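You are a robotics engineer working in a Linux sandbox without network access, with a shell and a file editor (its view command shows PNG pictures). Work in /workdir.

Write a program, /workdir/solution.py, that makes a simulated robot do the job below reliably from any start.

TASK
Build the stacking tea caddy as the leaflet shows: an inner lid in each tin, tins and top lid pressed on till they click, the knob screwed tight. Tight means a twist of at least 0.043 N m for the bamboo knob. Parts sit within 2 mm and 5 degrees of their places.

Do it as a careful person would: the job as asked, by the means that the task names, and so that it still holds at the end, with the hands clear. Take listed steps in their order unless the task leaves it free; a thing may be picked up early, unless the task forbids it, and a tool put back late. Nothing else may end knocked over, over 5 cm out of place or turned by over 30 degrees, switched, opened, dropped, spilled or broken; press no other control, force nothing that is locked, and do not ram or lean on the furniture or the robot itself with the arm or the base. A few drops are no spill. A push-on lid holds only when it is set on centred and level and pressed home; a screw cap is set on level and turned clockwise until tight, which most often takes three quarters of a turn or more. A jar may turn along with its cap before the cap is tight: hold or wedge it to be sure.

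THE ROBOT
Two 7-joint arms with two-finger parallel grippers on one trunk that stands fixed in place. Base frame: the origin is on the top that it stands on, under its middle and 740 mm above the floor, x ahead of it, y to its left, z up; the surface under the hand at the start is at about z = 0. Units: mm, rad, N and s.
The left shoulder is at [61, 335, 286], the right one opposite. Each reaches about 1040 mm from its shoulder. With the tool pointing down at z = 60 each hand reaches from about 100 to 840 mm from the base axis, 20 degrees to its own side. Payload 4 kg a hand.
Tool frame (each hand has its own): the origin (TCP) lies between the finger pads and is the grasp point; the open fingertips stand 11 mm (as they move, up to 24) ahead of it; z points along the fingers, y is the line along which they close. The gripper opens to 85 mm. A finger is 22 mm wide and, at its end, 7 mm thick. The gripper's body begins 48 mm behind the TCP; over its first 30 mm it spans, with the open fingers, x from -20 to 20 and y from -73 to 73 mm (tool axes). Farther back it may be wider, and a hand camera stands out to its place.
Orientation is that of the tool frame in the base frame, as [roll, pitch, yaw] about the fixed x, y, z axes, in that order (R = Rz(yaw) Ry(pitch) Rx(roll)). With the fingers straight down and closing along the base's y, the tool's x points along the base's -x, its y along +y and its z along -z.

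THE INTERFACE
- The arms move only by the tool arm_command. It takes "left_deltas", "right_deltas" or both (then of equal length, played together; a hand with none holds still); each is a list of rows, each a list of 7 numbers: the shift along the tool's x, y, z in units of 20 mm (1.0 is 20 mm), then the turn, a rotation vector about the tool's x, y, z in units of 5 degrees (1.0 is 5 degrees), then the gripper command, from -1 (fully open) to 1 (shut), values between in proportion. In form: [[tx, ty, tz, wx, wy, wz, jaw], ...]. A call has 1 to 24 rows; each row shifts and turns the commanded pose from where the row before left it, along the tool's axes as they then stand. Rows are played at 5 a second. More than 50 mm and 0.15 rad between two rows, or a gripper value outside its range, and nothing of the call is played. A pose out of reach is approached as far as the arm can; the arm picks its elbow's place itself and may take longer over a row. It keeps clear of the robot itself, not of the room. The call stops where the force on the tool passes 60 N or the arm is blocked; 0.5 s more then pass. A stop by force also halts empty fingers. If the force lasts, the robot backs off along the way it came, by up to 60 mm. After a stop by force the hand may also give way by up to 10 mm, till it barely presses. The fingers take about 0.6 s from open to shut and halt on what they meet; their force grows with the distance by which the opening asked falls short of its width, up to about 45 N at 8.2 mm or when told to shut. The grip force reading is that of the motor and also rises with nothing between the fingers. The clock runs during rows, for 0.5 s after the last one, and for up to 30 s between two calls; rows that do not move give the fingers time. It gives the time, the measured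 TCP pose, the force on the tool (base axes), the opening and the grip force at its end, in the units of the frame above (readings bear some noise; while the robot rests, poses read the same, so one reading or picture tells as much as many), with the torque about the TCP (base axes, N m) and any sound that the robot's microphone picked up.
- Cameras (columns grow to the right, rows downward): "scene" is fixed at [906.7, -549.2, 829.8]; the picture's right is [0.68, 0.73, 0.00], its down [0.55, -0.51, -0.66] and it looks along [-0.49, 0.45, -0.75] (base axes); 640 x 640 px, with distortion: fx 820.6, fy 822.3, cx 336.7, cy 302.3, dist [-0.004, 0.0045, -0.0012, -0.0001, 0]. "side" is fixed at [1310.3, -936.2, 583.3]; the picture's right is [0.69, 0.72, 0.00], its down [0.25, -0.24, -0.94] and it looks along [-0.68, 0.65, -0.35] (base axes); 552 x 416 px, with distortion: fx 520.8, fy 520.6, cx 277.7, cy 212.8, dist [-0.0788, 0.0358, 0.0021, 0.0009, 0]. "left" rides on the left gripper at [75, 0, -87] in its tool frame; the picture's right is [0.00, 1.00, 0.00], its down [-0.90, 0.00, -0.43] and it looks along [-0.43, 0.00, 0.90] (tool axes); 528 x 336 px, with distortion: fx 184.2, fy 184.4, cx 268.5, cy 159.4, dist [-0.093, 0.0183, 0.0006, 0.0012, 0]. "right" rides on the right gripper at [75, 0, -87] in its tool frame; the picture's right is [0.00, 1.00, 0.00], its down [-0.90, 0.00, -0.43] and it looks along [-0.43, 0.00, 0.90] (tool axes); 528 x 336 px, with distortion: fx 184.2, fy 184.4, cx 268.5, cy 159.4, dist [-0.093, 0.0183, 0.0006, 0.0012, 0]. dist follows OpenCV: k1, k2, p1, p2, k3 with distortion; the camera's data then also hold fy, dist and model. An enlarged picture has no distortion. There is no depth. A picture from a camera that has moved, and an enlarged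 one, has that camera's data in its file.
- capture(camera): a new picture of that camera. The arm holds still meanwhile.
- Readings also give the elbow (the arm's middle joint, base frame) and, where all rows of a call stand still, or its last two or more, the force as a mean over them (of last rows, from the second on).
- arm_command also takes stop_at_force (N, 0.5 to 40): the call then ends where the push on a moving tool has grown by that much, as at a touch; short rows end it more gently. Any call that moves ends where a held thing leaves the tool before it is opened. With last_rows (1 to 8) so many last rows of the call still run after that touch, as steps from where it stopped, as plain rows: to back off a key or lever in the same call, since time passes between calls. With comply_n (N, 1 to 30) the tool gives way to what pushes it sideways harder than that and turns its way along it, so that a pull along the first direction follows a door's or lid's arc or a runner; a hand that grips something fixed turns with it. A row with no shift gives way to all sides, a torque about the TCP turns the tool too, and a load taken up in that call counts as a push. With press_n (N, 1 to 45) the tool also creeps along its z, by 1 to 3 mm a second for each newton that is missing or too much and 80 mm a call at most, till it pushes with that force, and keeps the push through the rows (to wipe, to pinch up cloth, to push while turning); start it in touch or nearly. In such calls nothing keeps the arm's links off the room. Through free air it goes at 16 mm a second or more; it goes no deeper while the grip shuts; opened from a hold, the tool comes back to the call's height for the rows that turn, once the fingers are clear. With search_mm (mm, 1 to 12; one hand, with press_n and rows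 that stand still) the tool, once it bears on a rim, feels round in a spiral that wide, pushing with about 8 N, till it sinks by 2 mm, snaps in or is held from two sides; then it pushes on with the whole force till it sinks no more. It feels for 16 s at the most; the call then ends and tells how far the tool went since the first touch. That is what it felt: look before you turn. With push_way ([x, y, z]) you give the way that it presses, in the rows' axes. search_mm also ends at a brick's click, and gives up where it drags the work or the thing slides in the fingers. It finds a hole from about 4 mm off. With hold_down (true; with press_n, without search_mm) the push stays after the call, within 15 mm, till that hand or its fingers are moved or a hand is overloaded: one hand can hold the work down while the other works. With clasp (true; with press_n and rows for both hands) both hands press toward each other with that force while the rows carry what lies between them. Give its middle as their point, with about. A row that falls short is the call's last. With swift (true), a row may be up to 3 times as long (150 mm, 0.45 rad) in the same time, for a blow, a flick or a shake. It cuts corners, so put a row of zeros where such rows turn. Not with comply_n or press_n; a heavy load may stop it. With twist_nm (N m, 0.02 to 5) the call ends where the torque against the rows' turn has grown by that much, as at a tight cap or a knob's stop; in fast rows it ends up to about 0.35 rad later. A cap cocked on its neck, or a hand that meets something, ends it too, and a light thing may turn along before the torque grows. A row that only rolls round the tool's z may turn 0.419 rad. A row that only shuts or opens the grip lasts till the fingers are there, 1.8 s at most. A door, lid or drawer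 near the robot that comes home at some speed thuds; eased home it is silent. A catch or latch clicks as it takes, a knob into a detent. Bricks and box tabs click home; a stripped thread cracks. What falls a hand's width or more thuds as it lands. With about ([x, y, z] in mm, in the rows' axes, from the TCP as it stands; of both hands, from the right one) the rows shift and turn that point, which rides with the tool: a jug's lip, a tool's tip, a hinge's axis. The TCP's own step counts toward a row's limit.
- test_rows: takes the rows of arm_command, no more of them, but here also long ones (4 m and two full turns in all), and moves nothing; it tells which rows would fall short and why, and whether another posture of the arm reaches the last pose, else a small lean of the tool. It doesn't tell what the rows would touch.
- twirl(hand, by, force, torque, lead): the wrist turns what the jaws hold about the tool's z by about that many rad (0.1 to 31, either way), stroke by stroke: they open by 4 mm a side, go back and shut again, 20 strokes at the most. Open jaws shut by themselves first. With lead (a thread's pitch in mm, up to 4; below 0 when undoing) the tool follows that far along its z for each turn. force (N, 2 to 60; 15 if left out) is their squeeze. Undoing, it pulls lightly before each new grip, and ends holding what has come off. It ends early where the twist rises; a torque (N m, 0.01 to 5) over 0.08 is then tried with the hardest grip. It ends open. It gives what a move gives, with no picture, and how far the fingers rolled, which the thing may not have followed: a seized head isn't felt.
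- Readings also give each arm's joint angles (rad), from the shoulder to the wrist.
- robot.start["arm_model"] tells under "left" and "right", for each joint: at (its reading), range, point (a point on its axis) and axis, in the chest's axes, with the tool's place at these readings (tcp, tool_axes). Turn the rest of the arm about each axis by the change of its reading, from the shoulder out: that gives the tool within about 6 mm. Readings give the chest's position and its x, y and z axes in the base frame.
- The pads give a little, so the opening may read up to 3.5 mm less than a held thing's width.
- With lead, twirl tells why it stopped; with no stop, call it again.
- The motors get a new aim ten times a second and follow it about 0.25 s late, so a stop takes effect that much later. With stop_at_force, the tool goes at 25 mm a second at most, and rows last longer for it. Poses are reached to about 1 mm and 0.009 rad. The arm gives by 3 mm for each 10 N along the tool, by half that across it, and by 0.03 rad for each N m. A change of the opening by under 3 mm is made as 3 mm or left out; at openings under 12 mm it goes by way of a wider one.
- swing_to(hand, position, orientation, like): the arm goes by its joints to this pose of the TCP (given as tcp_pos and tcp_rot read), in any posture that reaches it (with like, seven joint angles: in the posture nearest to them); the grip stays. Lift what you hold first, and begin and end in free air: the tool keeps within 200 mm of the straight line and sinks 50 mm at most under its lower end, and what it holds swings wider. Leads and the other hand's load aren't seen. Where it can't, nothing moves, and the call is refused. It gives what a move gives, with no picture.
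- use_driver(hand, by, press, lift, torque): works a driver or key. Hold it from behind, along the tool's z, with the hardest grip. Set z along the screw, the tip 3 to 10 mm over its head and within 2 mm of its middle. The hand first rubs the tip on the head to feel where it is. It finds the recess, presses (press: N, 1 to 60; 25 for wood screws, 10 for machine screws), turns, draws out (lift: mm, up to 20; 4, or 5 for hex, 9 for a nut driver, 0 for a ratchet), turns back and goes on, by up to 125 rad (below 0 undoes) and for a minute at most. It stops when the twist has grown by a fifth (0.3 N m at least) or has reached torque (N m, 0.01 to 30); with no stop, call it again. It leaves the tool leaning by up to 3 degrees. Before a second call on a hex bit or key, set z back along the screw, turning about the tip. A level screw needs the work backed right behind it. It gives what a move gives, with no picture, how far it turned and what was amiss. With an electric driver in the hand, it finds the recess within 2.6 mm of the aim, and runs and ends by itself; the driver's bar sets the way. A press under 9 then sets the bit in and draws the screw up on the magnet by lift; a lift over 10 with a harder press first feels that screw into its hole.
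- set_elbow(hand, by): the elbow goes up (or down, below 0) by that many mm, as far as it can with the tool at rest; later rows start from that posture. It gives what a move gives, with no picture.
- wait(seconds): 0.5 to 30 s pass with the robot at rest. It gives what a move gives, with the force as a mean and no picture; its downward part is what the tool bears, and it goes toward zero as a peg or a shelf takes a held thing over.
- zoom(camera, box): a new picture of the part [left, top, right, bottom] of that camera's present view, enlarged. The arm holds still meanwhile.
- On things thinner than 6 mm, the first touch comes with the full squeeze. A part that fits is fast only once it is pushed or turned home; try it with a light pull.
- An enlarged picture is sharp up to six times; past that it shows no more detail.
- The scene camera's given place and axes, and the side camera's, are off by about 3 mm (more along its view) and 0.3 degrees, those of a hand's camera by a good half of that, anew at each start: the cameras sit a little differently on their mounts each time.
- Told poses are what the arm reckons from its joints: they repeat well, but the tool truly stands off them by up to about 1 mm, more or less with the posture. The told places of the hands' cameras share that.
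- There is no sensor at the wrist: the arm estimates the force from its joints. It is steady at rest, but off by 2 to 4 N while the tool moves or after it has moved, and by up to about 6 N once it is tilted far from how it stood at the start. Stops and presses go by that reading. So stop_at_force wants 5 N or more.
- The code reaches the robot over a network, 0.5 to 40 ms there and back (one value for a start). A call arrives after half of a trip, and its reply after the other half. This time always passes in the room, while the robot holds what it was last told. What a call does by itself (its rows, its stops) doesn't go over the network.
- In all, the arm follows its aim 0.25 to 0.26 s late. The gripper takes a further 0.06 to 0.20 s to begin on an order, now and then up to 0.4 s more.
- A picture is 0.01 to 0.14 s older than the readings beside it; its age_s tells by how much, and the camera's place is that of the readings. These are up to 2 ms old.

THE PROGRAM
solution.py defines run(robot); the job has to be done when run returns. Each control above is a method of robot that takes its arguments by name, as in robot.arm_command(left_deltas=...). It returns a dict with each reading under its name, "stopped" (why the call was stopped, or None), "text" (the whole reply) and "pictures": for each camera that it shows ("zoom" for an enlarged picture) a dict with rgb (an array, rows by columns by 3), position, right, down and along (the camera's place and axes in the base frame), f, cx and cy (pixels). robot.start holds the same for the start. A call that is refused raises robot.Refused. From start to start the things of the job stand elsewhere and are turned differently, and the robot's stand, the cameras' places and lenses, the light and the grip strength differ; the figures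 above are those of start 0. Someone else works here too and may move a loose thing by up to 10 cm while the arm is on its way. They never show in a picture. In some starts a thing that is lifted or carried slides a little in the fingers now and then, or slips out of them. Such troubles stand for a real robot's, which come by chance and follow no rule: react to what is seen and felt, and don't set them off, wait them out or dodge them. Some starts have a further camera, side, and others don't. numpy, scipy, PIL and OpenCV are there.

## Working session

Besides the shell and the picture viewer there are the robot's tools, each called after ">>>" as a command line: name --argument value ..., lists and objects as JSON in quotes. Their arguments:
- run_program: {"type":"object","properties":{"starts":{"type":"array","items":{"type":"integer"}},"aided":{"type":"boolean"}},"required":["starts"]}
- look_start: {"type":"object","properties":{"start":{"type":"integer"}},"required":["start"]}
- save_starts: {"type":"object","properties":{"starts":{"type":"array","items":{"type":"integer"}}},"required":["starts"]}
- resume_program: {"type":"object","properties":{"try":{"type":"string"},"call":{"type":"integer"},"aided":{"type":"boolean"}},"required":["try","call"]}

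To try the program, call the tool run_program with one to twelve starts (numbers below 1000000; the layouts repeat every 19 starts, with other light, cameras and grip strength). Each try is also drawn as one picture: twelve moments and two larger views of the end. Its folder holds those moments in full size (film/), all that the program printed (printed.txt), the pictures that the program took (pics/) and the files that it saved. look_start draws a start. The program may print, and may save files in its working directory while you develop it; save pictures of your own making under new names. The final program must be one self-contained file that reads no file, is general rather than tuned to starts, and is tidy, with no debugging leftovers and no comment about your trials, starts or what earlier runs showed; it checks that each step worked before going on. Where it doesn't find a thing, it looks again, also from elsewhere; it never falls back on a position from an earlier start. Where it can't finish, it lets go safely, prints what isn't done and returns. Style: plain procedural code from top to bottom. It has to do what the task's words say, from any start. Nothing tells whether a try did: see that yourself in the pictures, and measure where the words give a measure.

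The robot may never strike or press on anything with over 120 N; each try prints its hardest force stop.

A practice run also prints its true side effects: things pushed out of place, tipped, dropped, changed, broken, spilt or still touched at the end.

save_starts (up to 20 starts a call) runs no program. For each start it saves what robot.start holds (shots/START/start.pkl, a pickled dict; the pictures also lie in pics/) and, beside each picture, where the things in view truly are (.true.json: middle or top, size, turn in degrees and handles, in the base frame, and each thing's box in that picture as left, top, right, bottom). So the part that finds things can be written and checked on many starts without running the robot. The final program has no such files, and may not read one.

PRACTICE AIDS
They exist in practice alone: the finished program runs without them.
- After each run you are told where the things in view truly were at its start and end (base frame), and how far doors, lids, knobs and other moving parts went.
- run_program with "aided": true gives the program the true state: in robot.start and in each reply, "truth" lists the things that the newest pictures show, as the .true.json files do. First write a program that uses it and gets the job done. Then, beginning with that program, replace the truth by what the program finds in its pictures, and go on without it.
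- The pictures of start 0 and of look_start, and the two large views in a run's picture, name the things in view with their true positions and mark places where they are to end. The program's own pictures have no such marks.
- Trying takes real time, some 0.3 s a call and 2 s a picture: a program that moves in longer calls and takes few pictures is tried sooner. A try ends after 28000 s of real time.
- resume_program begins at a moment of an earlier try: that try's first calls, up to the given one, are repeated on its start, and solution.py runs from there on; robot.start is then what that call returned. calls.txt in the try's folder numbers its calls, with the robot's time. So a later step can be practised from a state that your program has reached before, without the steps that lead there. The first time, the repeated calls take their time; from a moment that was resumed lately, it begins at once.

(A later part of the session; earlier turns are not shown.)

>>> run_program --starts '[0,3,4,5,6,7,8,9,11,14,16,17]' --aided true

```text
start 0: the program ran to its end; ended at 55 s after 30 calls; force stops 0; side effects: none; picture: runs/033_start0/film.png
truly, at the start (base frame, mm): inner lid middle [345.0, -71.0, 8.0], turned -67.0 degrees; inner lid middle [224.0, -218.0, 8.0], turned 43.0 degrees; inner lid middle [482.0, 96.0, 8.0], turned 34.0 degrees; green stacking tin middle [697.0, -74.0, 29.0], turned 17.0 degrees; red stacking tin middle [352.0, 36.0, 29.0], turned 36.0 degrees; blue stacking tin middle [162.0, 111.0, 29.0], turned 9.0 degrees; top lid middle [602.0, -255.0, 17.0], turned -81.0 degrees; bamboo knob middle [535.0, -141.0, 13.0], turned -171.0 degrees; leaflet middle [443.0, 280.0, 133.0], turned -7.0 degrees; bamboo caddy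 foot middle [470.0, -50.0, 19.0], turned 0.0 degrees
truly, at the end (base frame, mm): inner lid middle [345.0, -71.0, 8.0], turned -67.0 degrees; inner lid middle [224.0, -218.0, 8.0], turned 43.0 degrees; inner lid middle [482.0, 96.0, 8.0], turned 34.0 degrees; green stacking tin middle [697.0, -74.0, 29.0], turned 17.0 degrees; red stacking tin middle [352.0, 36.0, 29.0], turned 36.0 degrees; blue stacking tin middle [162.0, 111.0, 29.0], turned 9.0 degrees; top lid middle [602.0, -255.0, 17.0], turned -81.0 degrees; bamboo knob middle [535.0, -141.0, 13.0], turned -171.0 degrees; leaflet middle [443.0, 280.0, 133.0], turned -7.0 degrees
[4 16]   swing right [-1.487, 0.037, -0.745, 1.562, 0.028, 1.552, -0.024]
[7 22] capture left
[8 22]   see foot m 0.56 [470.2 -48.3  15.5] tilt 0.0 
[9 22]   see red tin m 0.47 [354.2  37.6  28.5] tilt 0.0 err [ 2.2  1.6 -0.5] tilt 0
[10 22]   see blue tin m 0.41 [166.9 112.6  28.5] tilt 0.0 err [ 4.9  1.6 -0.5] tilt 0
[11 22]   see top lid m 0.42 [ 600.4 -254.1   16.5] tilt 0.0 err [-1.6  0.9 -0.5] tilt 0
[12 22]   see knob m 0.48 [ 534.9 -139.4   12.5] tilt 0.0 err [-0.1  1.6 -0.5] tilt 0
[13 22]   see inner lid m 0.59 [346.8 -67.5   8.2] tilt 0.0 err [1.8 3.5 0.2] tilt 0
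[14 22]   see inner lid m 0.08 [427.  273.6   8.2] tilt 0.0 err [-55.  177.6   0.2] tilt 0
[15 22]   see inner lid m 0.07 [427.2 273.4   8.2] tilt 0.0 err [-54.8 177.4   0.2] tilt 0
[18 35] capture right
[19 35]   see green tin m 0.43 [699.6 -74.9  28.5] tilt 0.0 err [ 2.6 -0.9 -0.5] tilt 0
[22 43] capture left
[23 43]   see inner lid m 0.55 [ 224.5 -213.4    8.2] tilt 0.0 err [0.5 4.6 0.2] tilt 0
[26 49] capture right
[27 49]   see inner lid m 0.55 [483.7  93.1   8.2] tilt 0.0 err [ 1.7 -2.9  0.2] tilt 0
KNOWN ['blue tin', 'green tin', 'inner lid', 'inner lid', 'inner lid', 'knob', 'red tin', 'top lid']
Stopped: x. Not done: put on the green tin, put on the inner lid, put on the red tin, put on the inner lid, put on the blue tin, put on the inner lid, put on the top lid, put on the knob, screw the knob tight.
[30 54] END twists 0 clicks 0 cpu 10

start 3: the program ran to its end; ended at 39 s after 22 calls; force stops 0; side effects: none; picture: runs/033_start3/film.png
truly, at the start (base frame, mm): inner lid middle [406.0, -33.0, 8.0], turned -39.0 degrees; inner lid middle [395.0, -134.0, 8.0], turned -154.0 degrees; inner lid middle [680.0, -129.0, 8.0], turned 124.0 degrees; green stacking tin middle [548.0, -176.0, 29.0], turned -26.0 degrees; red stacking tin middle [418.0, 81.0, 29.0], turned -94.0 degrees; blue stacking tin middle [235.0, 71.0, 29.0], turned -127.0 degrees; top lid middle [676.0, -41.0, 17.0], turned -179.0 degrees; bamboo knob middle [749.0, -94.0, 13.0], turned 170.0 degrees; leaflet middle [506.0, 266.0, 133.0], turned -7.0 degrees; bamboo caddy foot middle [520.0, -50.0, 19.0], turned 0.0 degrees
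truly, at the end (base frame, mm): inner lid middle [406.0, -33.0, 8.0], turned -39.0 degrees; inner lid middle [395.0, -134.0, 8.0], turned -154.0 degrees; inner lid middle [680.0, -129.0, 8.0], turned 124.0 degrees; green stacking tin middle [548.0, -176.0, 29.0], turned -26.0 degrees; red stacking tin middle [418.0, 81.0, 29.0], turned -94.0 degrees; blue stacking tin middle [235.0, 71.0, 29.0], turned -127.0 degrees; top lid middle [676.0, -41.0, 17.0], turned -179.0 degrees; bamboo knob middle [749.0, -94.0, 13.0], turned 170.0 degrees
[4 16]   swing right [-1.218, 0.023, -0.463, 1.576, 0.012, 1.545, -0.009]
[7 21] capture left
[8 21]   see foot m 0.54 [519.5 -48.5  15.5] tilt 0.0 
[9 21]   see green tin m 0.44 [ 547.7 -174.8   28.5] tilt 0.0 err [-0.3  1.2 -0.5] tilt 0
[10 21]   see red tin m 0.59 [417.2  81.3  28.5] tilt 0.0 err [-0.8  0.3 -0.5] tilt 0
[11 21]   see top lid m 0.50 [676.4 -39.8  16.5] tilt 0.0 err [ 0.4  1.2 -0.5] tilt 0
[12 21]   see knob m 0.54 [749.3 -93.2  12.5] tilt 0.0 err [ 0.3  0.8 -0.5] tilt 0
[13 21]   see inner lid m 0.56 [ 394.6 -132.9    8.2] tilt 0.0 err [-0.4  1.1  0.2] tilt 0
[14 21]   see inner lid m 0.63 [ 680.1 -127.9    8.2] tilt 0.0 err [0.1 1.1 0.2] tilt 0
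[15 21]   see inner lid m 0.59 [405.2 -32.    8.2] tilt 0.0 err [-0.8  1.   0.2] tilt 0
[18 33] capture right
[19 33]   see blue tin m 0.53 [229.1  72.6  28.5] tilt 0.0 err [-5.9  1.6 -0.5] tilt 0
KNOWN ['blue tin', 'green tin', 'inner lid', 'inner lid', 'inner lid', 'knob', 'red tin', 'top lid']
Stopped: x. Not done: put on the green tin, put on the inner lid, put on the red tin, put on the inner lid, put on the blue tin, put on the inner lid, put on the top lid, put on the knob, screw the knob tight.
[22 39] END twists 0 clicks 0 cpu 6

start 4: the program ran to its end; ended at 48 s after 27 calls; force stops 0; side effects: none; picture: runs/033_start4/film.png
truly, at the start (base frame, mm): inner lid middle [565.0, 109.0, 8.0], turned -107.0 degrees; inner lid middle [666.0, 147.0, 8.0], turned 151.0 degrees; inner lid middle [248.0, -19.0, 8.0], turned -34.0 degrees; green stacking tin middle [214.0, -140.0, 29.0], turned -14.0 degrees; red stacking tin middle [505.0, -74.0, 29.0], turned 110.0 degrees; blue stacking tin middle [645.0, -60.0, 29.0], turned 32.0 degrees; top lid middle [281.0, 106.0, 17.0], turned -2.0 degrees; bamboo knob middle [357.0, -66.0, 13.0], turned 21.0 degrees; leaflet middle [511.0, -269.0, 133.0], turned 171.0 degrees; bamboo caddy foot middle [430.0, 50.0, 19.0], turned -180.0 degrees
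truly, at the end (base frame, mm): inner lid middle [565.0, 109.0, 8.0], turned -107.0 degrees; inner lid middle [666.0, 147.0, 8.0], turned 151.0 degrees; inner lid middle [248.0, -19.0, 8.0], turned -34.0 degrees; green stacking tin middle [214.0, -140.0, 29.0], turned -14.0 degrees; red stacking tin middle [505.0, -74.0, 29.0], turned 110.0 degrees; blue stacking tin middle [645.0, -60.0, 29.0], turned 32.0 degrees; top lid middle [281.0, 106.0, 17.0], turned -2.0 degrees; bamboo knob middle [357.0, -66.0, 13.0], turned 21.0 degrees
[2 8]   swing left [-1.332, 0.031, -0.579, 1.566, 0.014, 1.553, -0.012]
[7 22] capture left
[8 22]   see foot m 0.57 [428.   50.9  15.5] tilt 0.0 err [-2.   0.9 -3.5] tilt 0
[9 22]   see green tin m 0.13 [ 216.8 -129.5   28.5] tilt 0.0 err [ 2.8 10.5 -0.5] tilt 0
[10 22]   see red tin m 0.63 [503.2 -73.8  28.5] tilt 0.0 err [-1.8  0.2 -0.5] tilt 0
[11 22]   see top lid m 0.51 [278.5 107.   16.5] tilt 0.0 err [-2.5  1.  -0.5] tilt 0
[12 22]   see knob m 0.48 [354.9 -65.8  12.5] tilt 0.0 err [-2.1  0.2 -0.5] tilt 0
[13 22]   see inner lid m 0.54 [246.3 -17.2   8.2] tilt 0.0 err [-1.7  1.8  0.2] tilt 0
[14 22]   see inner lid m 0.00 [ 329.7 -440.3    8.2] tilt 0.0 err [  81.7 -421.3    0.2] tilt 0
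[17 34] capture right
[18 34]   see blue tin m 0.53 [646.3 -59.9  28.5] tilt 0.0 err [ 1.3  0.1 -0.5] tilt 0
[19 34]   see inner lid m 0.52 [666.2 146.1   8.2] tilt 0.0 err [ 0.2 -0.9  0.2] tilt 0
[20 34]   see inner lid m 0.56 [565.5 108.    8.2] tilt 0.0 err [ 0.5 -1.   0.2] tilt 0
[23 42] capture left
[24 42]   see green tin m 0.54 [ 211.1 -140.4   28.5] tilt 0.0 err [-2.9 -0.4 -0.5] tilt 0
KNOWN ['blue tin', 'green tin', 'inner lid', 'inner lid', 'inner lid', 'knob', 'red tin', 'top lid']
Stopped: x. Not done: put on the green tin, put on the inner lid, put on the red tin, put on the inner lid, put on the blue tin, put on the inner lid, put on the top lid, put on the knob, screw the knob tight.
[27 48] END twists 0 clicks 0 cpu 8

start 5: the program ran to its end; ended at 46 s after 30 calls; force stops 0; side effects: none; picture: runs/033_start5/film.png
truly, at the start (base frame, mm): inner lid middle [529.0, -192.0, 8.0], turned -3.0 degrees; inner lid middle [396.0, 93.0, 8.0], turned -39.0 degrees; inner lid middle [608.0, -177.0, 8.0], turned -110.0 degrees; green stacking tin middle [763.0, 79.0, 29.0], turned 12.0 degrees; red stacking tin middle [360.0, -182.0, 29.0], turned -42.0 degrees; blue stacking tin middle [525.0, 88.0, 29.0], turned -136.0 degrees; top lid middle [721.0, -170.0, 17.0], turned 3.0 degrees; bamboo knob middle [671.0, -36.0, 13.0], turned 20.0 degrees; bamboo caddy foot middle [520.0, -50.0, 19.0], turned 0.0 degrees; leaflet middle [442.0, 298.0, 133.0], turned -2.0 degrees
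truly, at the end (base frame, mm): inner lid middle [529.0, -192.0, 8.0], turned -3.0 degrees; inner lid middle [396.0, 93.0, 8.0], turned -39.0 degrees; inner lid middle [608.0, -177.0, 8.0], turned -110.0 degrees; green stacking tin middle [763.0, 79.0, 29.0], turned 12.0 degrees; red stacking tin middle [360.0, -182.0, 29.0], turned -42.0 degrees; blue stacking tin middle [525.0, 88.0, 29.0], turned -136.0 degrees; top lid middle [721.0, -170.0, 17.0], turned 3.0 degrees; bamboo knob middle [671.0, -36.0, 13.0], turned 20.0 degrees; leaflet middle [442.0, 298.0, 133.0], turned -2.0 degrees
[2 8]   swing left [-0.267, -0.007, 0.499, 1.597, 0.005, 1.548, 0.003]
[5 18]   swing right [0.576, -0.066, 1.286, 1.607, 0.061, 1.552, -0.054]
[8 25] capture left
[9 25]   see foot m 0.57 [519.  -48.4  15.5] tilt 0.0 
[10 25]   see red tin m 0.46 [ 359.6 -182.4   28.5] tilt 0.0 err [-0.4 -0.4 -0.5] tilt 0
[11 25]   see blue tin m 0.57 [524.2  89.7  28.5] tilt 0.0 err [-0.8  1.7 -0.5] tilt 0
[12 25]   see top lid m 0.05 [36.9  2.2 16.5] tilt 0.0 err [-684.1  172.2   -0.5] tilt 0
[13 25]   see knob m 0.52 [670.5 -33.9  12.5] tilt 0.0 err [-0.5  2.1 -0.5] tilt 0
[14 25]   see inner lid m 0.58 [ 528.5 -190.1    8.2] tilt 0.0 err [-0.5  1.9  0.2] tilt 0
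[15 25]   see inner lid m 0.61 [ 607.6 -175.6    8.2] tilt 0.0 err [-0.4  1.4  0.2] tilt 0
[16 25]   see inner lid m 0.00 [416.1 316.3   8.2] tilt 0.0 err [ 20.1 223.3   0.2] tilt 0
[17 25]   see inner lid m 0.00 [414.1 319.4   8.2] tilt 0.0 err [ 18.1 226.4   0.2] tilt 0
[18 25]   see inner lid m 0.05 [476.5 309.4   8.2] tilt 0.0 err [ 80.5 216.4   0.2] tilt 0
[19 25]   see inner lid m 0.05 [529.6 326.6   8.2] tilt 0.0 err [133.6 233.6   0.2] tilt 0
[20 33]   swing left [-0.293, -0.009, 0.476, 1.6, 0.002, 1.545, 0.002]
[23 38] capture right
[24 38]   see green tin m 0.46 [763.1  80.9  28.5] tilt 0.0 err [ 0.1  1.9 -0.5] tilt 0
[25 38]   see top lid m 0.51 [ 721.2 -168.9   16.5] tilt 0.0 err [ 0.2  1.1 -0.5] tilt 0
[26 38]   see inner lid m 0.62 [396.1  94.6   8.2] tilt 0.0 err [0.1 1.6 0.2] tilt 0
KNOWN ['blue tin', 'green tin', 'inner lid', 'inner lid', 'inner lid', 'knob', 'red tin', 'top lid']
Stopped: x. Not done: put on the green tin, put on the inner lid, put on the red tin, put on the inner lid, put on the blue tin, put on the inner lid, put on the top lid, put on the knob, screw the knob tight.
[29 44]   swing right [-0.188, -0.007, 0.579, 1.6, 0.007, 1.546, 0.0]
[30 46] END twists 0 clicks 0 cpu 6

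start 6: the program ran to its end; ended at 42 s after 22 calls; force stops 0; side effects: none; picture: runs/033_start6/film.png
truly, at the start (base frame, mm): inner lid middle [376.0, -327.0, 8.0], turned -144.0 degrees; inner lid middle [134.0, -158.0, 8.0], turned 150.0 degrees; inner lid middle [382.0, 15.0, 8.0], turned 152.0 degrees; green stacking tin middle [741.0, -100.0, 29.0], turned -114.0 degrees; red stacking tin middle [248.0, -127.0, 29.0], turned -176.0 degrees; blue stacking tin middle [158.0, 12.0, 29.0], turned 116.0 degrees; top lid middle [587.0, -148.0, 17.0], turned 46.0 degrees; bamboo knob middle [666.0, 26.0, 13.0], turned 9.0 degrees; leaflet middle [386.0, 232.0, 133.0], turned 6.0 degrees; bamboo caddy foot middle [420.0, -100.0, 19.0], turned 0.0 degrees
truly, at the end (base frame, mm): inner lid middle [376.0, -327.0, 8.0], turned -144.0 degrees; inner lid middle [134.0, -158.0, 8.0], turned 150.0 degrees; inner lid middle [382.0, 15.0, 8.0], turned 152.0 degrees; green stacking tin middle [741.0, -100.0, 29.0], turned -114.0 degrees; red stacking tin middle [248.0, -127.0, 29.0], turned -176.0 degrees; blue stacking tin middle [158.0, 12.0, 29.0], turned 116.0 degrees; top lid middle [587.0, -148.0, 17.0], turned 46.0 degrees; bamboo knob middle [666.0, 26.0, 13.0], turned 9.0 degrees
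[3 13]   swing right [0.243, -0.031, 0.993, 1.609, 0.026, 1.546, -0.014]
[6 20] capture left
[7 20]   see foot m 0.51 [418.5 -98.9  15.5] tilt 0.0 
[8 20]   see blue tin m 0.45 [156.7  11.7  28.5] tilt 0.0 err [-1.3 -0.3 -0.5] tilt 0
[9 20]   see top lid m 0.45 [ 585.9 -146.3   16.5] tilt 0.0 err [-1.1  1.7 -0.5] tilt 0
[10 20]   see knob m 0.50 [664.8  26.8  12.5] tilt 0.0 err [-1.2  0.8 -0.5] tilt 0
[11 20]   see inner lid m 0.55 [ 374.4 -324.9    8.2] tilt 0.0 err [-1.6  2.1  0.2] tilt 0
[12 20]   see inner lid m 0.44 [ 132.1 -157.9    8.2] tilt 0.0 err [-1.9  0.1  0.2] tilt 0
[15 31] capture right
[16 31]   see green tin m 0.39 [738.1 -99.9  28.5] tilt 0.0 err [-2.9  0.1 -0.5] tilt 0
[17 31]   see red tin m 0.59 [ 247.1 -127.1   28.5] tilt 0.0 err [-0.9 -0.1 -0.5] tilt 0
[18 31]   see inner lid m 0.62 [380.1  14.9   8.2] tilt 0.0 err [-1.9 -0.1  0.2] tilt 0
KNOWN ['blue tin', 'green tin', 'inner lid', 'inner lid', 'inner lid', 'knob', 'red tin', 'top lid']
Stopped: x. Not done: put on the green tin, put on the inner lid, put on the red tin, put on the inner lid, put on the blue tin, put on the inner lid, put on the top lid, put on the knob, screw the knob tight.
[21 39]   swing right [-0.072, -0.009, 0.696, 1.602, 0.007, 1.55, 0.005]
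[22 42] END twists 0 clicks 0 cpu 8

start 7: the program ran to its end; ended at 44 s after 24 calls; force stops 0; side effects: none; picture: runs/033_start7/film.png
truly, at the start (base frame, mm): inner lid middle [436.0, -181.0, 8.0], turned -28.0 degrees; inner lid middle [299.0, -141.0, 8.0], turned -141.0 degrees; inner lid middle [678.0, -48.0, 8.0], turned 112.0 degrees; green stacking tin middle [733.0, 84.0, 29.0], turned -50.0 degrees; red stacking tin middle [392.0, 133.0, 29.0], turned 161.0 degrees; blue stacking tin middle [195.0, 62.0, 29.0], turned 148.0 degrees; top lid middle [636.0, 94.0, 17.0], turned -150.0 degrees; bamboo knob middle [499.0, 115.0, 13.0], turned 28.0 degrees; leaflet middle [463.0, 311.0, 133.0], turned 3.0 degrees; bamboo caddy foot middle [470.0, -50.0, 19.0], turned 0.0 degrees
truly, at the end (base frame, mm): inner lid middle [436.0, -181.0, 8.0], turned -28.0 degrees; inner lid middle [299.0, -141.0, 8.0], turned -141.0 degrees; inner lid middle [678.0, -48.0, 8.0], turned 112.0 degrees; green stacking tin middle [733.0, 84.0, 29.0], turned -50.0 degrees; red stacking tin middle [392.0, 133.0, 29.0], turned 161.0 degrees; blue stacking tin middle [195.0, 62.0, 29.0], turned 148.0 degrees; top lid middle [636.0, 94.0, 17.0], turned -150.0 degrees; bamboo knob middle [499.0, 115.0, 13.0], turned 28.0 degrees; leaflet middle [463.0, 311.0, 133.0], turned 3.0 degrees
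[6 19] capture left
[7 19]   see foot m 0.55 [468.5 -47.4  15.5] tilt 0.0 
[8 19]   see red tin m 0.64 [389.8 135.3  28.5] tilt 0.0 err [-2.2  2.3 -0.5] tilt 0
[9 19]   see blue tin m 0.53 [192.5  63.   28.5] tilt 0.0 err [-2.5  1.  -0.5] tilt 0
[10 19]   see top lid m 0.54 [634.6  96.1  16.5] tilt 0.0 err [-1.4  2.1 -0.5] tilt 0
[11 19]   see knob m 0.55 [497.3 117.1  12.5] tilt 0.0 err [-1.7  2.1 -0.5] tilt 0
[12 19]   see inner lid m 0.64 [676.4 -45.2   8.2] tilt 0.0 err [-1.6  2.8  0.2] tilt 0
[13 19]   see inner lid m 0.58 [ 434.9 -178.6    8.2] tilt 0.0 err [-1.1  2.4  0.2] tilt 0
[14 19]   see inner lid m 0.56 [ 298.  -139.1    8.2] tilt 0.0 err [-1.   1.9  0.2] tilt 0
[17 31] capture right
[20 38] capture left
[21 38]   see green tin m 0.62 [733.5  87.   28.5] tilt 0.0 err [ 0.5  3.  -0.5] tilt 0
KNOWN ['blue tin', 'green tin', 'inner lid', 'inner lid', 'inner lid', 'knob', 'red tin', 'top lid']
Stopped: x. Not done: put on the green tin, put on the inner lid, put on the red tin, put on the inner lid, put on the blue tin, put on the inner lid, put on the top lid, put on the knob, screw the knob tight.
[24 44] END twists 0 clicks 0 cpu 8

start 8: the program ran to its end; ended at 46 s after 29 calls; force stops 0; side effects: none; picture: runs/033_start8/film.png
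truly, at the start (base frame, mm): inner lid middle [370.0, 191.0, 8.0], turned -17.0 degrees; inner lid middle [423.0, 274.0, 8.0], turned 161.0 degrees; inner lid middle [270.0, -224.0, 8.0], turned 144.0 degrees; green stacking tin middle [433.0, -112.0, 29.0], turned 124.0 degrees; red stacking tin middle [282.0, 170.0, 29.0], turned 129.0 degrees; blue stacking tin middle [132.0, 174.0, 29.0], turned -50.0 degrees; top lid middle [395.0, -204.0, 17.0], turned -157.0 degrees; bamboo knob middle [355.0, 18.0, 13.0], turned 99.0 degrees; leaflet middle [605.0, -99.0, 133.0], turned -90.0 degrees; bamboo caddy foot middle [250.0, 30.0, 19.0], turned -90.0 degrees
truly, at the end (base frame, mm): inner lid middle [370.0, 191.0, 8.0], turned -17.0 degrees; inner lid middle [423.0, 274.0, 8.0], turned 161.0 degrees; inner lid middle [270.0, -224.0, 8.0], turned 144.0 degrees; green stacking tin middle [433.0, -112.0, 29.0], turned 124.0 degrees; red stacking tin middle [282.0, 170.0, 29.0], turned 129.0 degrees; blue stacking tin middle [132.0, 174.0, 29.0], turned -50.0 degrees; top lid middle [395.0, -204.0, 17.0], turned -157.0 degrees; bamboo knob middle [355.0, 18.0, 13.0], turned 99.0 degrees
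[4 16]   swing right [-1.201, 0.023, -0.447, 1.569, 0.014, 1.55, -0.009]
[7 21] capture left
[8 21]   see foot m 0.58 [248.   30.8  15.5] tilt 0.0 
[9 21]   see red tin m 0.56 [279.7 169.5  28.5] tilt 0.0 err [-2.3 -0.5 -0.5] tilt 0
[10 21]   see blue tin m 0.36 [130.7 174.1  28.5] tilt 0.0 err [-1.3  0.1 -0.5] tilt 0
[11 21]   see top lid m 0.41 [ 392.2 -202.7   16.5] tilt 0.0 err [-2.8  1.3 -0.5] tilt 0
[12 21]   see knob m 0.56 [352.2  18.5  12.5] tilt 0.0 err [-2.8  0.5 -0.5] tilt 0
[15 32] capture right
[16 32]   see green tin m 0.60 [ 434.5 -113.3   28.5] tilt 0.0 err [ 1.5 -1.3 -0.5] tilt 0
[17 32]   see inner lid m 0.00 [255.8 241.3   8.2] tilt 0.0 err [-114.2   50.3    0.2] tilt 0
[18 32]   see inner lid m 0.00 [255.7 242.3   8.2] tilt 0.0 err [-114.3   51.3    0.2] tilt 0
[19 32]   see inner lid m 0.54 [372.  188.8   8.2] tilt 0.0 err [ 2.  -2.2  0.2] tilt 0
[20 32]   see inner lid m 0.09 [ 625.1 -208.5    8.2] tilt 0.0 err [355.1  15.5   0.2] tilt 0
[21 32]   see inner lid m 0.56 [425.9 271.5   8.2] tilt 0.0 err [ 2.9 -2.5  0.2] tilt 0
[22 32]   see inner lid m 0.00 [ 883.2 -217.8    8.2] tilt 0.0 err [613.2   6.2   0.2] tilt 0
[25 41] capture left
[26 41]   see inner lid m 0.59 [ 266.  -221.6    8.2] tilt 0.0 err [-4.   2.4  0.2] tilt 0
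KNOWN ['blue tin', 'green tin', 'inner lid', 'inner lid', 'inner lid', 'knob', 'red tin', 'top lid']
Stopped: x. Not done: put on the green tin, put on the inner lid, put on the red tin, put on the inner lid, put on the blue tin, put on the inner lid, put on the top lid, put on the knob, screw the knob tight.
[29 46] END twists 0 clicks 0 cpu 8

start 9: the program ran to its end; ended at 37 s after 22 calls; force stops 0; side effects: none; picture: runs/033_start9/film.png
truly, at the start (base frame, mm): inner lid middle [389.0, -81.0, 8.0], turned -154.0 degrees; inner lid middle [275.0, -40.0, 8.0], turned 28.0 degrees; inner lid middle [425.0, 25.0, 8.0], turned -122.0 degrees; green stacking tin middle [871.0, -44.0, 29.0], turned 22.0 degrees; red stacking tin middle [511.0, -226.0, 29.0], turned -163.0 degrees; blue stacking tin middle [327.0, -315.0, 29.0], turned 24.0 degrees; top lid middle [712.0, -58.0, 17.0], turned 22.0 degrees; bamboo knob middle [743.0, 27.0, 13.0], turned -40.0 degrees; leaflet middle [547.0, 241.0, 133.0], turned 0.0 degrees; bamboo caddy foot middle [520.0, -100.0, 19.0], turned 0.0 degrees
truly, at the end (base frame, mm): inner lid middle [389.0, -81.0, 8.0], turned -154.0 degrees; inner lid middle [275.0, -40.0, 8.0], turned 28.0 degrees; inner lid middle [425.0, 25.0, 8.0], turned -122.0 degrees; green stacking tin middle [871.0, -44.0, 29.0], turned 22.0 degrees; red stacking tin middle [511.0, -226.0, 29.0], turned -163.0 degrees; blue stacking tin middle [327.0, -315.0, 29.0], turned 24.0 degrees; top lid middle [712.0, -58.0, 17.0], turned 22.0 degrees; bamboo knob middle [743.0, 27.0, 13.0], turned -40.0 degrees
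[3 13]   swing right [-0.04, -0.009, 0.731, 1.6, 0.003, 1.55, 0.01]
[6 19] capture left
[7 19]   see foot m 0.51 [ 521.5 -100.9   15.5] tilt 0.0 
[8 19]   see red tin m 0.47 [ 513.1 -227.9   28.5] tilt 0.0 err [ 2.1 -1.9 -0.5] tilt 0
[9 19]   see blue tin m 0.47 [ 329.6 -317.3   28.5] tilt 0.0 err [ 2.6 -2.3 -0.5] tilt 0
[10 19]   see top lid m 0.47 [714.  -58.7  16.5] tilt 0.0 err [ 2.  -0.7 -0.5] tilt 0
[11 19]   see knob m 0.50 [744.2  26.4  12.5] tilt 0.0 err [ 1.2 -0.6 -0.5] tilt 0
[12 19]   see inner lid m 0.58 [390.1 -82.7   8.2] tilt 0.0 err [ 1.1 -1.7  0.2] tilt 0
[13 19]   see inner lid m 0.58 [276.4 -42.3   8.2] tilt 0.0 err [ 1.4 -2.3  0.2] tilt 0
[16 28] capture right
[17 28]   see green tin m 0.33 [869.8 -47.   28.5] tilt 0.0 err [-1.2 -3.  -0.5] tilt 0
[18 28]   see inner lid m 0.60 [425.5  21.    8.2] tilt 0.0 err [ 0.5 -4.   0.2] tilt 0
KNOWN ['blue tin', 'green tin', 'inner lid', 'inner lid', 'inner lid', 'knob', 'red tin', 'top lid']
Stopped: x. Not done: put on the green tin, put on the inner lid, put on the red tin, put on the inner lid, put on the blue tin, put on the inner lid, put on the top lid, put on the knob, screw the knob tight.
[21 35]   swing right [-0.106, -0.009, 0.667, 1.604, 0.002, 1.546, 0.007]
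[22 37] END twists 0 clicks 0 cpu 5

start 11: the program ran to its end; ended at 48 s after 31 calls; force stops 0; side effects: none; picture: runs/033_start11/film.png
truly, at the start (base frame, mm): inner lid middle [339.0, -111.0, 8.0], turned -35.0 degrees; inner lid middle [201.0, -166.0, 8.0], turned -157.0 degrees; inner lid middle [605.0, -46.0, 8.0], turned -66.0 degrees; green stacking tin middle [623.0, 68.0, 29.0], turned 67.0 degrees; red stacking tin middle [498.0, -218.0, 29.0], turned -104.0 degrees; blue stacking tin middle [321.0, 46.0, 29.0], turned 80.0 degrees; top lid middle [737.0, -32.0, 17.0], turned -84.0 degrees; bamboo knob middle [630.0, -211.0, 13.0], turned -68.0 degrees; leaflet middle [580.0, 300.0, 133.0], turned 8.0 degrees; bamboo caddy foot middle [470.0, -50.0, 19.0], turned 0.0 degrees
truly, at the end (base frame, mm): inner lid middle [339.0, -111.0, 8.0], turned -35.0 degrees; inner lid middle [201.0, -166.0, 8.0], turned -157.0 degrees; inner lid middle [605.0, -46.0, 8.0], turned -66.0 degrees; green stacking tin middle [623.0, 68.0, 29.0], turned 67.0 degrees; red stacking tin middle [498.0, -218.0, 29.0], turned -104.0 degrees; blue stacking tin middle [321.0, 46.0, 29.0], turned 80.0 degrees; top lid middle [737.0, -32.0, 17.0], turned -84.0 degrees; bamboo knob middle [630.0, -211.0, 13.0], turned -68.0 degrees
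[4 16]   swing right [0.527, -0.051, 1.258, 1.604, 0.049, 1.557, -0.038]
[7 23] capture left
[8 23]   see foot m 0.54 [467.4 -50.   15.5] tilt 0.0 
[9 23]   see green tin m 0.44 [619.2  67.7  28.5] tilt 0.0 err [-3.8 -0.3 -0.5] tilt 0
[10 23]   see red tin m 0.43 [ 495.1 -218.2   28.5] tilt 0.0 err [-2.9 -0.2 -0.5] tilt 0
[11 23]   see blue tin m 0.48 [319.3  44.3  28.5] tilt 0.0 err [-1.7 -1.7 -0.5] tilt 0
[12 23]   see top lid m 0.41 [732.7 -32.2  16.5] tilt 0.0 err [-4.3 -0.2 -0.5] tilt 0
[13 23]   see knob m 0.45 [ 626.2 -209.7   12.5] tilt 0.0 err [-3.8  1.3 -0.5] tilt 0
[14 23]   see inner lid m 0.00 [ 504.6 -301.9    8.2] tilt 0.0 err [ 165.6 -190.9    0.2] tilt 0
[15 23]   see inner lid m 0.54 [ 337.6 -111.4    8.2] tilt 0.0 err [-1.4 -0.4  0.2] tilt 0
[16 23]   see inner lid m 0.60 [601.4 -45.5   8.2] tilt 0.0 err [-3.6  0.5  0.2] tilt 0
[17 23]   see inner lid m 0.08 [471.7 285.2   8.2] tilt 0.0 err [-133.3  331.2    0.2] tilt 0
[18 23]   see inner lid m 0.08 [471.4 285.3   8.2] tilt 0.0 err [-133.6  331.3    0.2] tilt 0
[19 23]   see inner lid m 0.06 [520.  291.8   8.2] tilt 0.0 err [-85.  337.8   0.2] tilt 0
[22 35] capture right
[23 35]   see inner lid m 0.00 [300.  105.2   8.2] tilt 0.0 err [-39.  216.2   0.2] tilt 0
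[24 38]   swing right [-0.23, -0.009, 0.539, 1.6, 0.002, 1.545, 0.009]
[27 43] capture left
[28 43]   see inner lid m 0.53 [ 198.7 -165.9    8.2] tilt 0.0 err [-2.3  0.1  0.2] tilt 0
KNOWN ['blue tin', 'green tin', 'inner lid', 'inner lid', 'inner lid', 'knob', 'red tin', 'top lid']
Stopped: x. Not done: put on the green tin, put on the inner lid, put on the red tin, put on the inner lid, put on the blue tin, put on the inner lid, put on the top lid, put on the knob, screw the knob tight.
[31 48] END twists 0 clicks 0 cpu 7

start 14: the program ran to its end; ended at 28 s after 18 calls; force stops 0; side effects: none; picture: runs/033_start14/film.png
truly, at the start (base frame, mm): inner lid middle [258.0, -115.0, 8.0], turned -28.0 degrees; inner lid middle [101.0, -95.0, 8.0], turned -61.0 degrees; inner lid middle [561.0, -160.0, 8.0], turned 36.0 degrees; green stacking tin middle [455.0, -173.0, 29.0], turned -73.0 degrees; red stacking tin middle [377.0, 117.0, 29.0], turned 158.0 degrees; blue stacking tin middle [240.0, 6.0, 29.0], turned -44.0 degrees; top lid middle [631.0, -53.0, 17.0], turned -8.0 degrees; bamboo knob middle [591.0, 4.0, 14.0], turned 139.0 degrees; bamboo caddy foot middle [420.0, -50.0, 19.0], turned 0.0 degrees; leaflet middle [697.0, 235.0, 20.0], turned 11.0 degrees
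truly, at the end (base frame, mm): inner lid middle [258.0, -115.0, 8.0], turned -28.0 degrees; inner lid middle [101.0, -95.0, 8.0], turned -61.0 degrees; inner lid middle [561.0, -160.0, 8.0], turned 36.0 degrees; green stacking tin middle [455.0, -173.0, 29.0], turned -73.0 degrees; red stacking tin middle [377.0, 117.0, 29.0], turned 158.0 degrees; blue stacking tin middle [240.0, 6.0, 29.0], turned -44.0 degrees; top lid middle [631.0, -53.0, 17.0], turned -8.0 degrees; bamboo knob middle [591.0, 4.0, 14.0], turned 139.0 degrees
[3 13]   swing right [0.29, -0.033, 1.04, 1.609, 0.024, 1.548, -0.012]
[6 20] capture left
[7 20]   see foot m 0.57 [421.5 -49.6  15.5] tilt 0.0 
[8 20]   see green tin m 0.43 [ 456.5 -173.3   28.5] tilt 0.0 err [ 1.5 -0.3 -0.5] tilt 0
[9 20]   see red tin m 0.59 [377.9 116.4  28.5] tilt 0.0 err [ 0.9 -0.6 -0.5] tilt 0
[10 20]   see blue tin m 0.48 [242.6   5.8  28.5] tilt 0.0 err [ 2.6 -0.2 -0.5] tilt 0
[11 20]   see top lid m 0.52 [632.3 -53.4  16.5] tilt 0.0 err [ 1.3 -0.4 -0.5] tilt 0
[12 20]   see knob m 0.52 [592.7   4.3  14. ] tilt 90.0 err [1.7 0.3 0. ] tilt 90
[13 20]   see inner lid m 0.55 [103.8 -94.6   8.2] tilt 0.0 err [2.8 0.4 0.2] tilt 0
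[14 20]   see inner lid m 0.63 [ 562.6 -159.8    8.2] tilt 0.0 err [1.6 0.2 0.2] tilt 0
[15 20]   see inner lid m 0.54 [ 259.7 -114.9    8.2] tilt 0.0 err [1.7 0.1 0.2] tilt 0
KNOWN ['blue tin', 'green tin', 'inner lid', 'inner lid', 'inner lid', 'knob', 'red tin', 'top lid']
Stopped: x. Not done: put on the green tin, put on the inner lid, put on the red tin, put on the inner lid, put on the blue tin, put on the inner lid, put on the top lid, put on the knob, screw the knob tight.
[18 28] END twists 0 clicks 0 cpu 4

start 16: the program ran to its end; ended at 48 s after 32 calls; force stops 0; side effects: none; picture: runs/033_start16/film.png
truly, at the start (base frame, mm): inner lid middle [413.0, -79.0, 8.0], turned 68.0 degrees; inner lid middle [619.0, -29.0, 8.0], turned 63.0 degrees; inner lid middle [407.0, 210.0, 8.0], turned -35.0 degrees; green stacking tin middle [196.0, 213.0, 29.0], turned -156.0 degrees; red stacking tin middle [591.0, 162.0, 29.0], turned 31.0 degrees; blue stacking tin middle [773.0, 109.0, 29.0], turned 25.0 degrees; top lid middle [297.0, -54.0, 17.0], turned -14.0 degrees; bamboo knob middle [248.0, 40.0, 13.0], turned -86.0 degrees; leaflet middle [511.0, -240.0, 133.0], turned 176.0 degrees; bamboo caddy foot middle [430.0, 50.0, 19.0], turned -180.0 degrees
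truly, at the end (base frame, mm): inner lid middle [413.0, -79.0, 8.0], turned 68.0 degrees; inner lid middle [619.0, -29.0, 8.0], turned 63.0 degrees; inner lid middle [407.0, 210.0, 8.0], turned -35.0 degrees; green stacking tin middle [196.0, 213.0, 29.0], turned -156.0 degrees; red stacking tin middle [591.0, 162.0, 29.0], turned 31.0 degrees; blue stacking tin middle [773.0, 109.0, 29.0], turned 25.0 degrees; top lid middle [297.0, -54.0, 17.0], turned -14.0 degrees; bamboo knob middle [248.0, 40.0, 13.0], turned -86.0 degrees
[6 19] capture left
[7 19]   see foot m 0.57 [428.7  48.9  15.5] tilt 0.0 err [-1.3 -1.1 -3.5] tilt 0
[8 19]   see green tin m 0.50 [193.6 210.6  28.5] tilt 0.0 err [-2.4 -2.4 -0.5] tilt 0
[9 19]   see red tin m 0.57 [589.3 161.1  28.5] tilt 0.0 err [-1.7 -0.9 -0.5] tilt 0
[10 19]   see blue tin m 0.43 [770.9 109.5  28.5] tilt 0.0 err [-2.1  0.5 -0.5] tilt 0
[11 19]   see top lid m 0.38 [295.5 -57.3  16.5] tilt 0.0 err [-1.5 -3.3 -0.5] tilt 0
[12 19]   see knob m 0.49 [246.   36.9  12.5] tilt 0.0 err [-2.  -3.1 -0.5] tilt 0
[13 19]   see inner lid m 0.59 [618.2 -29.2   8.2] tilt 0.0 err [-0.8 -0.2  0.2] tilt 0
[14 19]   see inner lid m 0.60 [411.9 -80.6   8.2] tilt 0.0 err [-1.1 -1.6  0.2] tilt 0
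[17 30] capture right
[18 30]   see inner lid m 0.13 [816.9 176.3   8.2] tilt 0.0 err [197.9 205.3   0.2] tilt 0
[19 30]   see inner lid m 0.12 [612.7 233.5   8.2] tilt 0.0 err [205.7  23.5   0.2] tilt 0
[20 30]   see inner lid m 0.13 [613.4 232.6   8.2] tilt 0.0 err [206.4  22.6   0.2] tilt 0
[23 36] capture left
[24 36]   see inner lid m 0.11 [634.9 128.9   8.2] tilt 0.0 err [ 15.9 157.9   0.2] tilt 0
[27 42] capture right
[28 42]   see inner lid m 0.15 [836.5 173.2   8.2] tilt 0.0 err [217.5 202.2   0.2] tilt 0
[29 42]   see inner lid m 0.59 [406.3 205.9   8.2] tilt 0.0 err [-0.7 -4.1  0.2] tilt 0
KNOWN ['blue tin', 'green tin', 'inner lid', 'inner lid', 'inner lid', 'knob', 'red tin', 'top lid']
Stopped: x. Not done: put on the green tin, put on the inner lid, put on the red tin, put on the inner lid, put on the blue tin, put on the inner lid, put on the top lid, put on the knob, screw the knob tight.
[32 48] END twists 0 clicks 0 cpu 6

start 17: the program ran to its end; ended at 29 s after 19 calls; force stops 0; side effects: none; picture: runs/033_start17/film.png
truly, at the start (base frame, mm): inner lid middle [436.0, -244.0, 8.0], turned 176.0 degrees; inner lid middle [350.0, -167.0, 8.0], turned -54.0 degrees; inner lid middle [614.0, -215.0, 8.0], turned 165.0 degrees; green stacking tin middle [646.0, -58.0, 29.0], turned 70.0 degrees; red stacking tin middle [448.0, 12.0, 29.0], turned 12.0 degrees; blue stacking tin middle [298.0, 47.0, 29.0], turned 158.0 degrees; top lid middle [855.0, -58.0, 17.0], turned 71.0 degrees; bamboo knob middle [535.0, 19.0, 13.0], turned -35.0 degrees; leaflet middle [509.0, 241.0, 133.0], turned -11.0 degrees; bamboo caddy foot middle [520.0, -100.0, 19.0], turned 0.0 degrees
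truly, at the end (base frame, mm): inner lid middle [436.0, -244.0, 8.0], turned 176.0 degrees; inner lid middle [350.0, -167.0, 8.0], turned -54.0 degrees; inner lid middle [614.0, -215.0, 8.0], turned 165.0 degrees; green stacking tin middle [646.0, -58.0, 29.0], turned 70.0 degrees; red stacking tin middle [448.0, 12.0, 29.0], turned 12.0 degrees; blue stacking tin middle [298.0, 47.0, 29.0], turned 158.0 degrees; top lid middle [855.0, -58.0, 17.0], turned 71.0 degrees; bamboo knob middle [535.0, 19.0, 13.0], turned -35.0 degrees
[4 16]   swing right [-1.377, 0.026, -0.62, 1.571, 0.014, 1.546, -0.01]
[7 21] capture left
[8 21]   see foot m 0.52 [ 524.  -101.7   15.5] tilt 0.0 
[9 21]   see green tin m 0.54 [651.2 -60.8  28.5] tilt 0.0 err [ 5.2 -2.8 -0.5] tilt 0
[10 21]   see red tin m 0.57 [451.7  10.4  28.5] tilt 0.0 err [ 3.7 -1.6 -0.5] tilt 0
[11 21]   see blue tin m 0.56 [300.5  45.6  28.5] tilt 0.0 err [ 2.5 -1.4 -0.5] tilt 0
[12 21]   see top lid m 0.49 [863.  -59.8  16.5] tilt 0.0 err [ 8.  -1.8 -0.5] tilt 0
[13 21]   see knob m 0.56 [539.4  17.7  12.5] tilt 0.0 err [ 4.4 -1.3 -0.5] tilt 0
[14 21]   see inner lid m 0.55 [ 440.2 -247.     8.2] tilt 0.0 err [ 4.2 -3.   0.2] tilt 0
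[15 21]   see inner lid m 0.55 [ 353.4 -169.4    8.2] tilt 0.0 err [ 3.4 -2.4  0.2] tilt 0
[16 21]   see inner lid m 0.62 [ 619.6 -218.1    8.2] tilt 0.0 err [ 5.6 -3.1  0.2] tilt 0
KNOWN ['blue tin', 'green tin', 'inner lid', 'inner lid', 'inner lid', 'knob', 'red tin', 'top lid']
Stopped: x. Not done: put on the green tin, put on the inner lid, put on the red tin, put on the inner lid, put on the blue tin, put on the inner lid, put on the top lid, put on the knob, screw the knob tight.
[19 29] END twists 0 clicks 0 cpu 3
```

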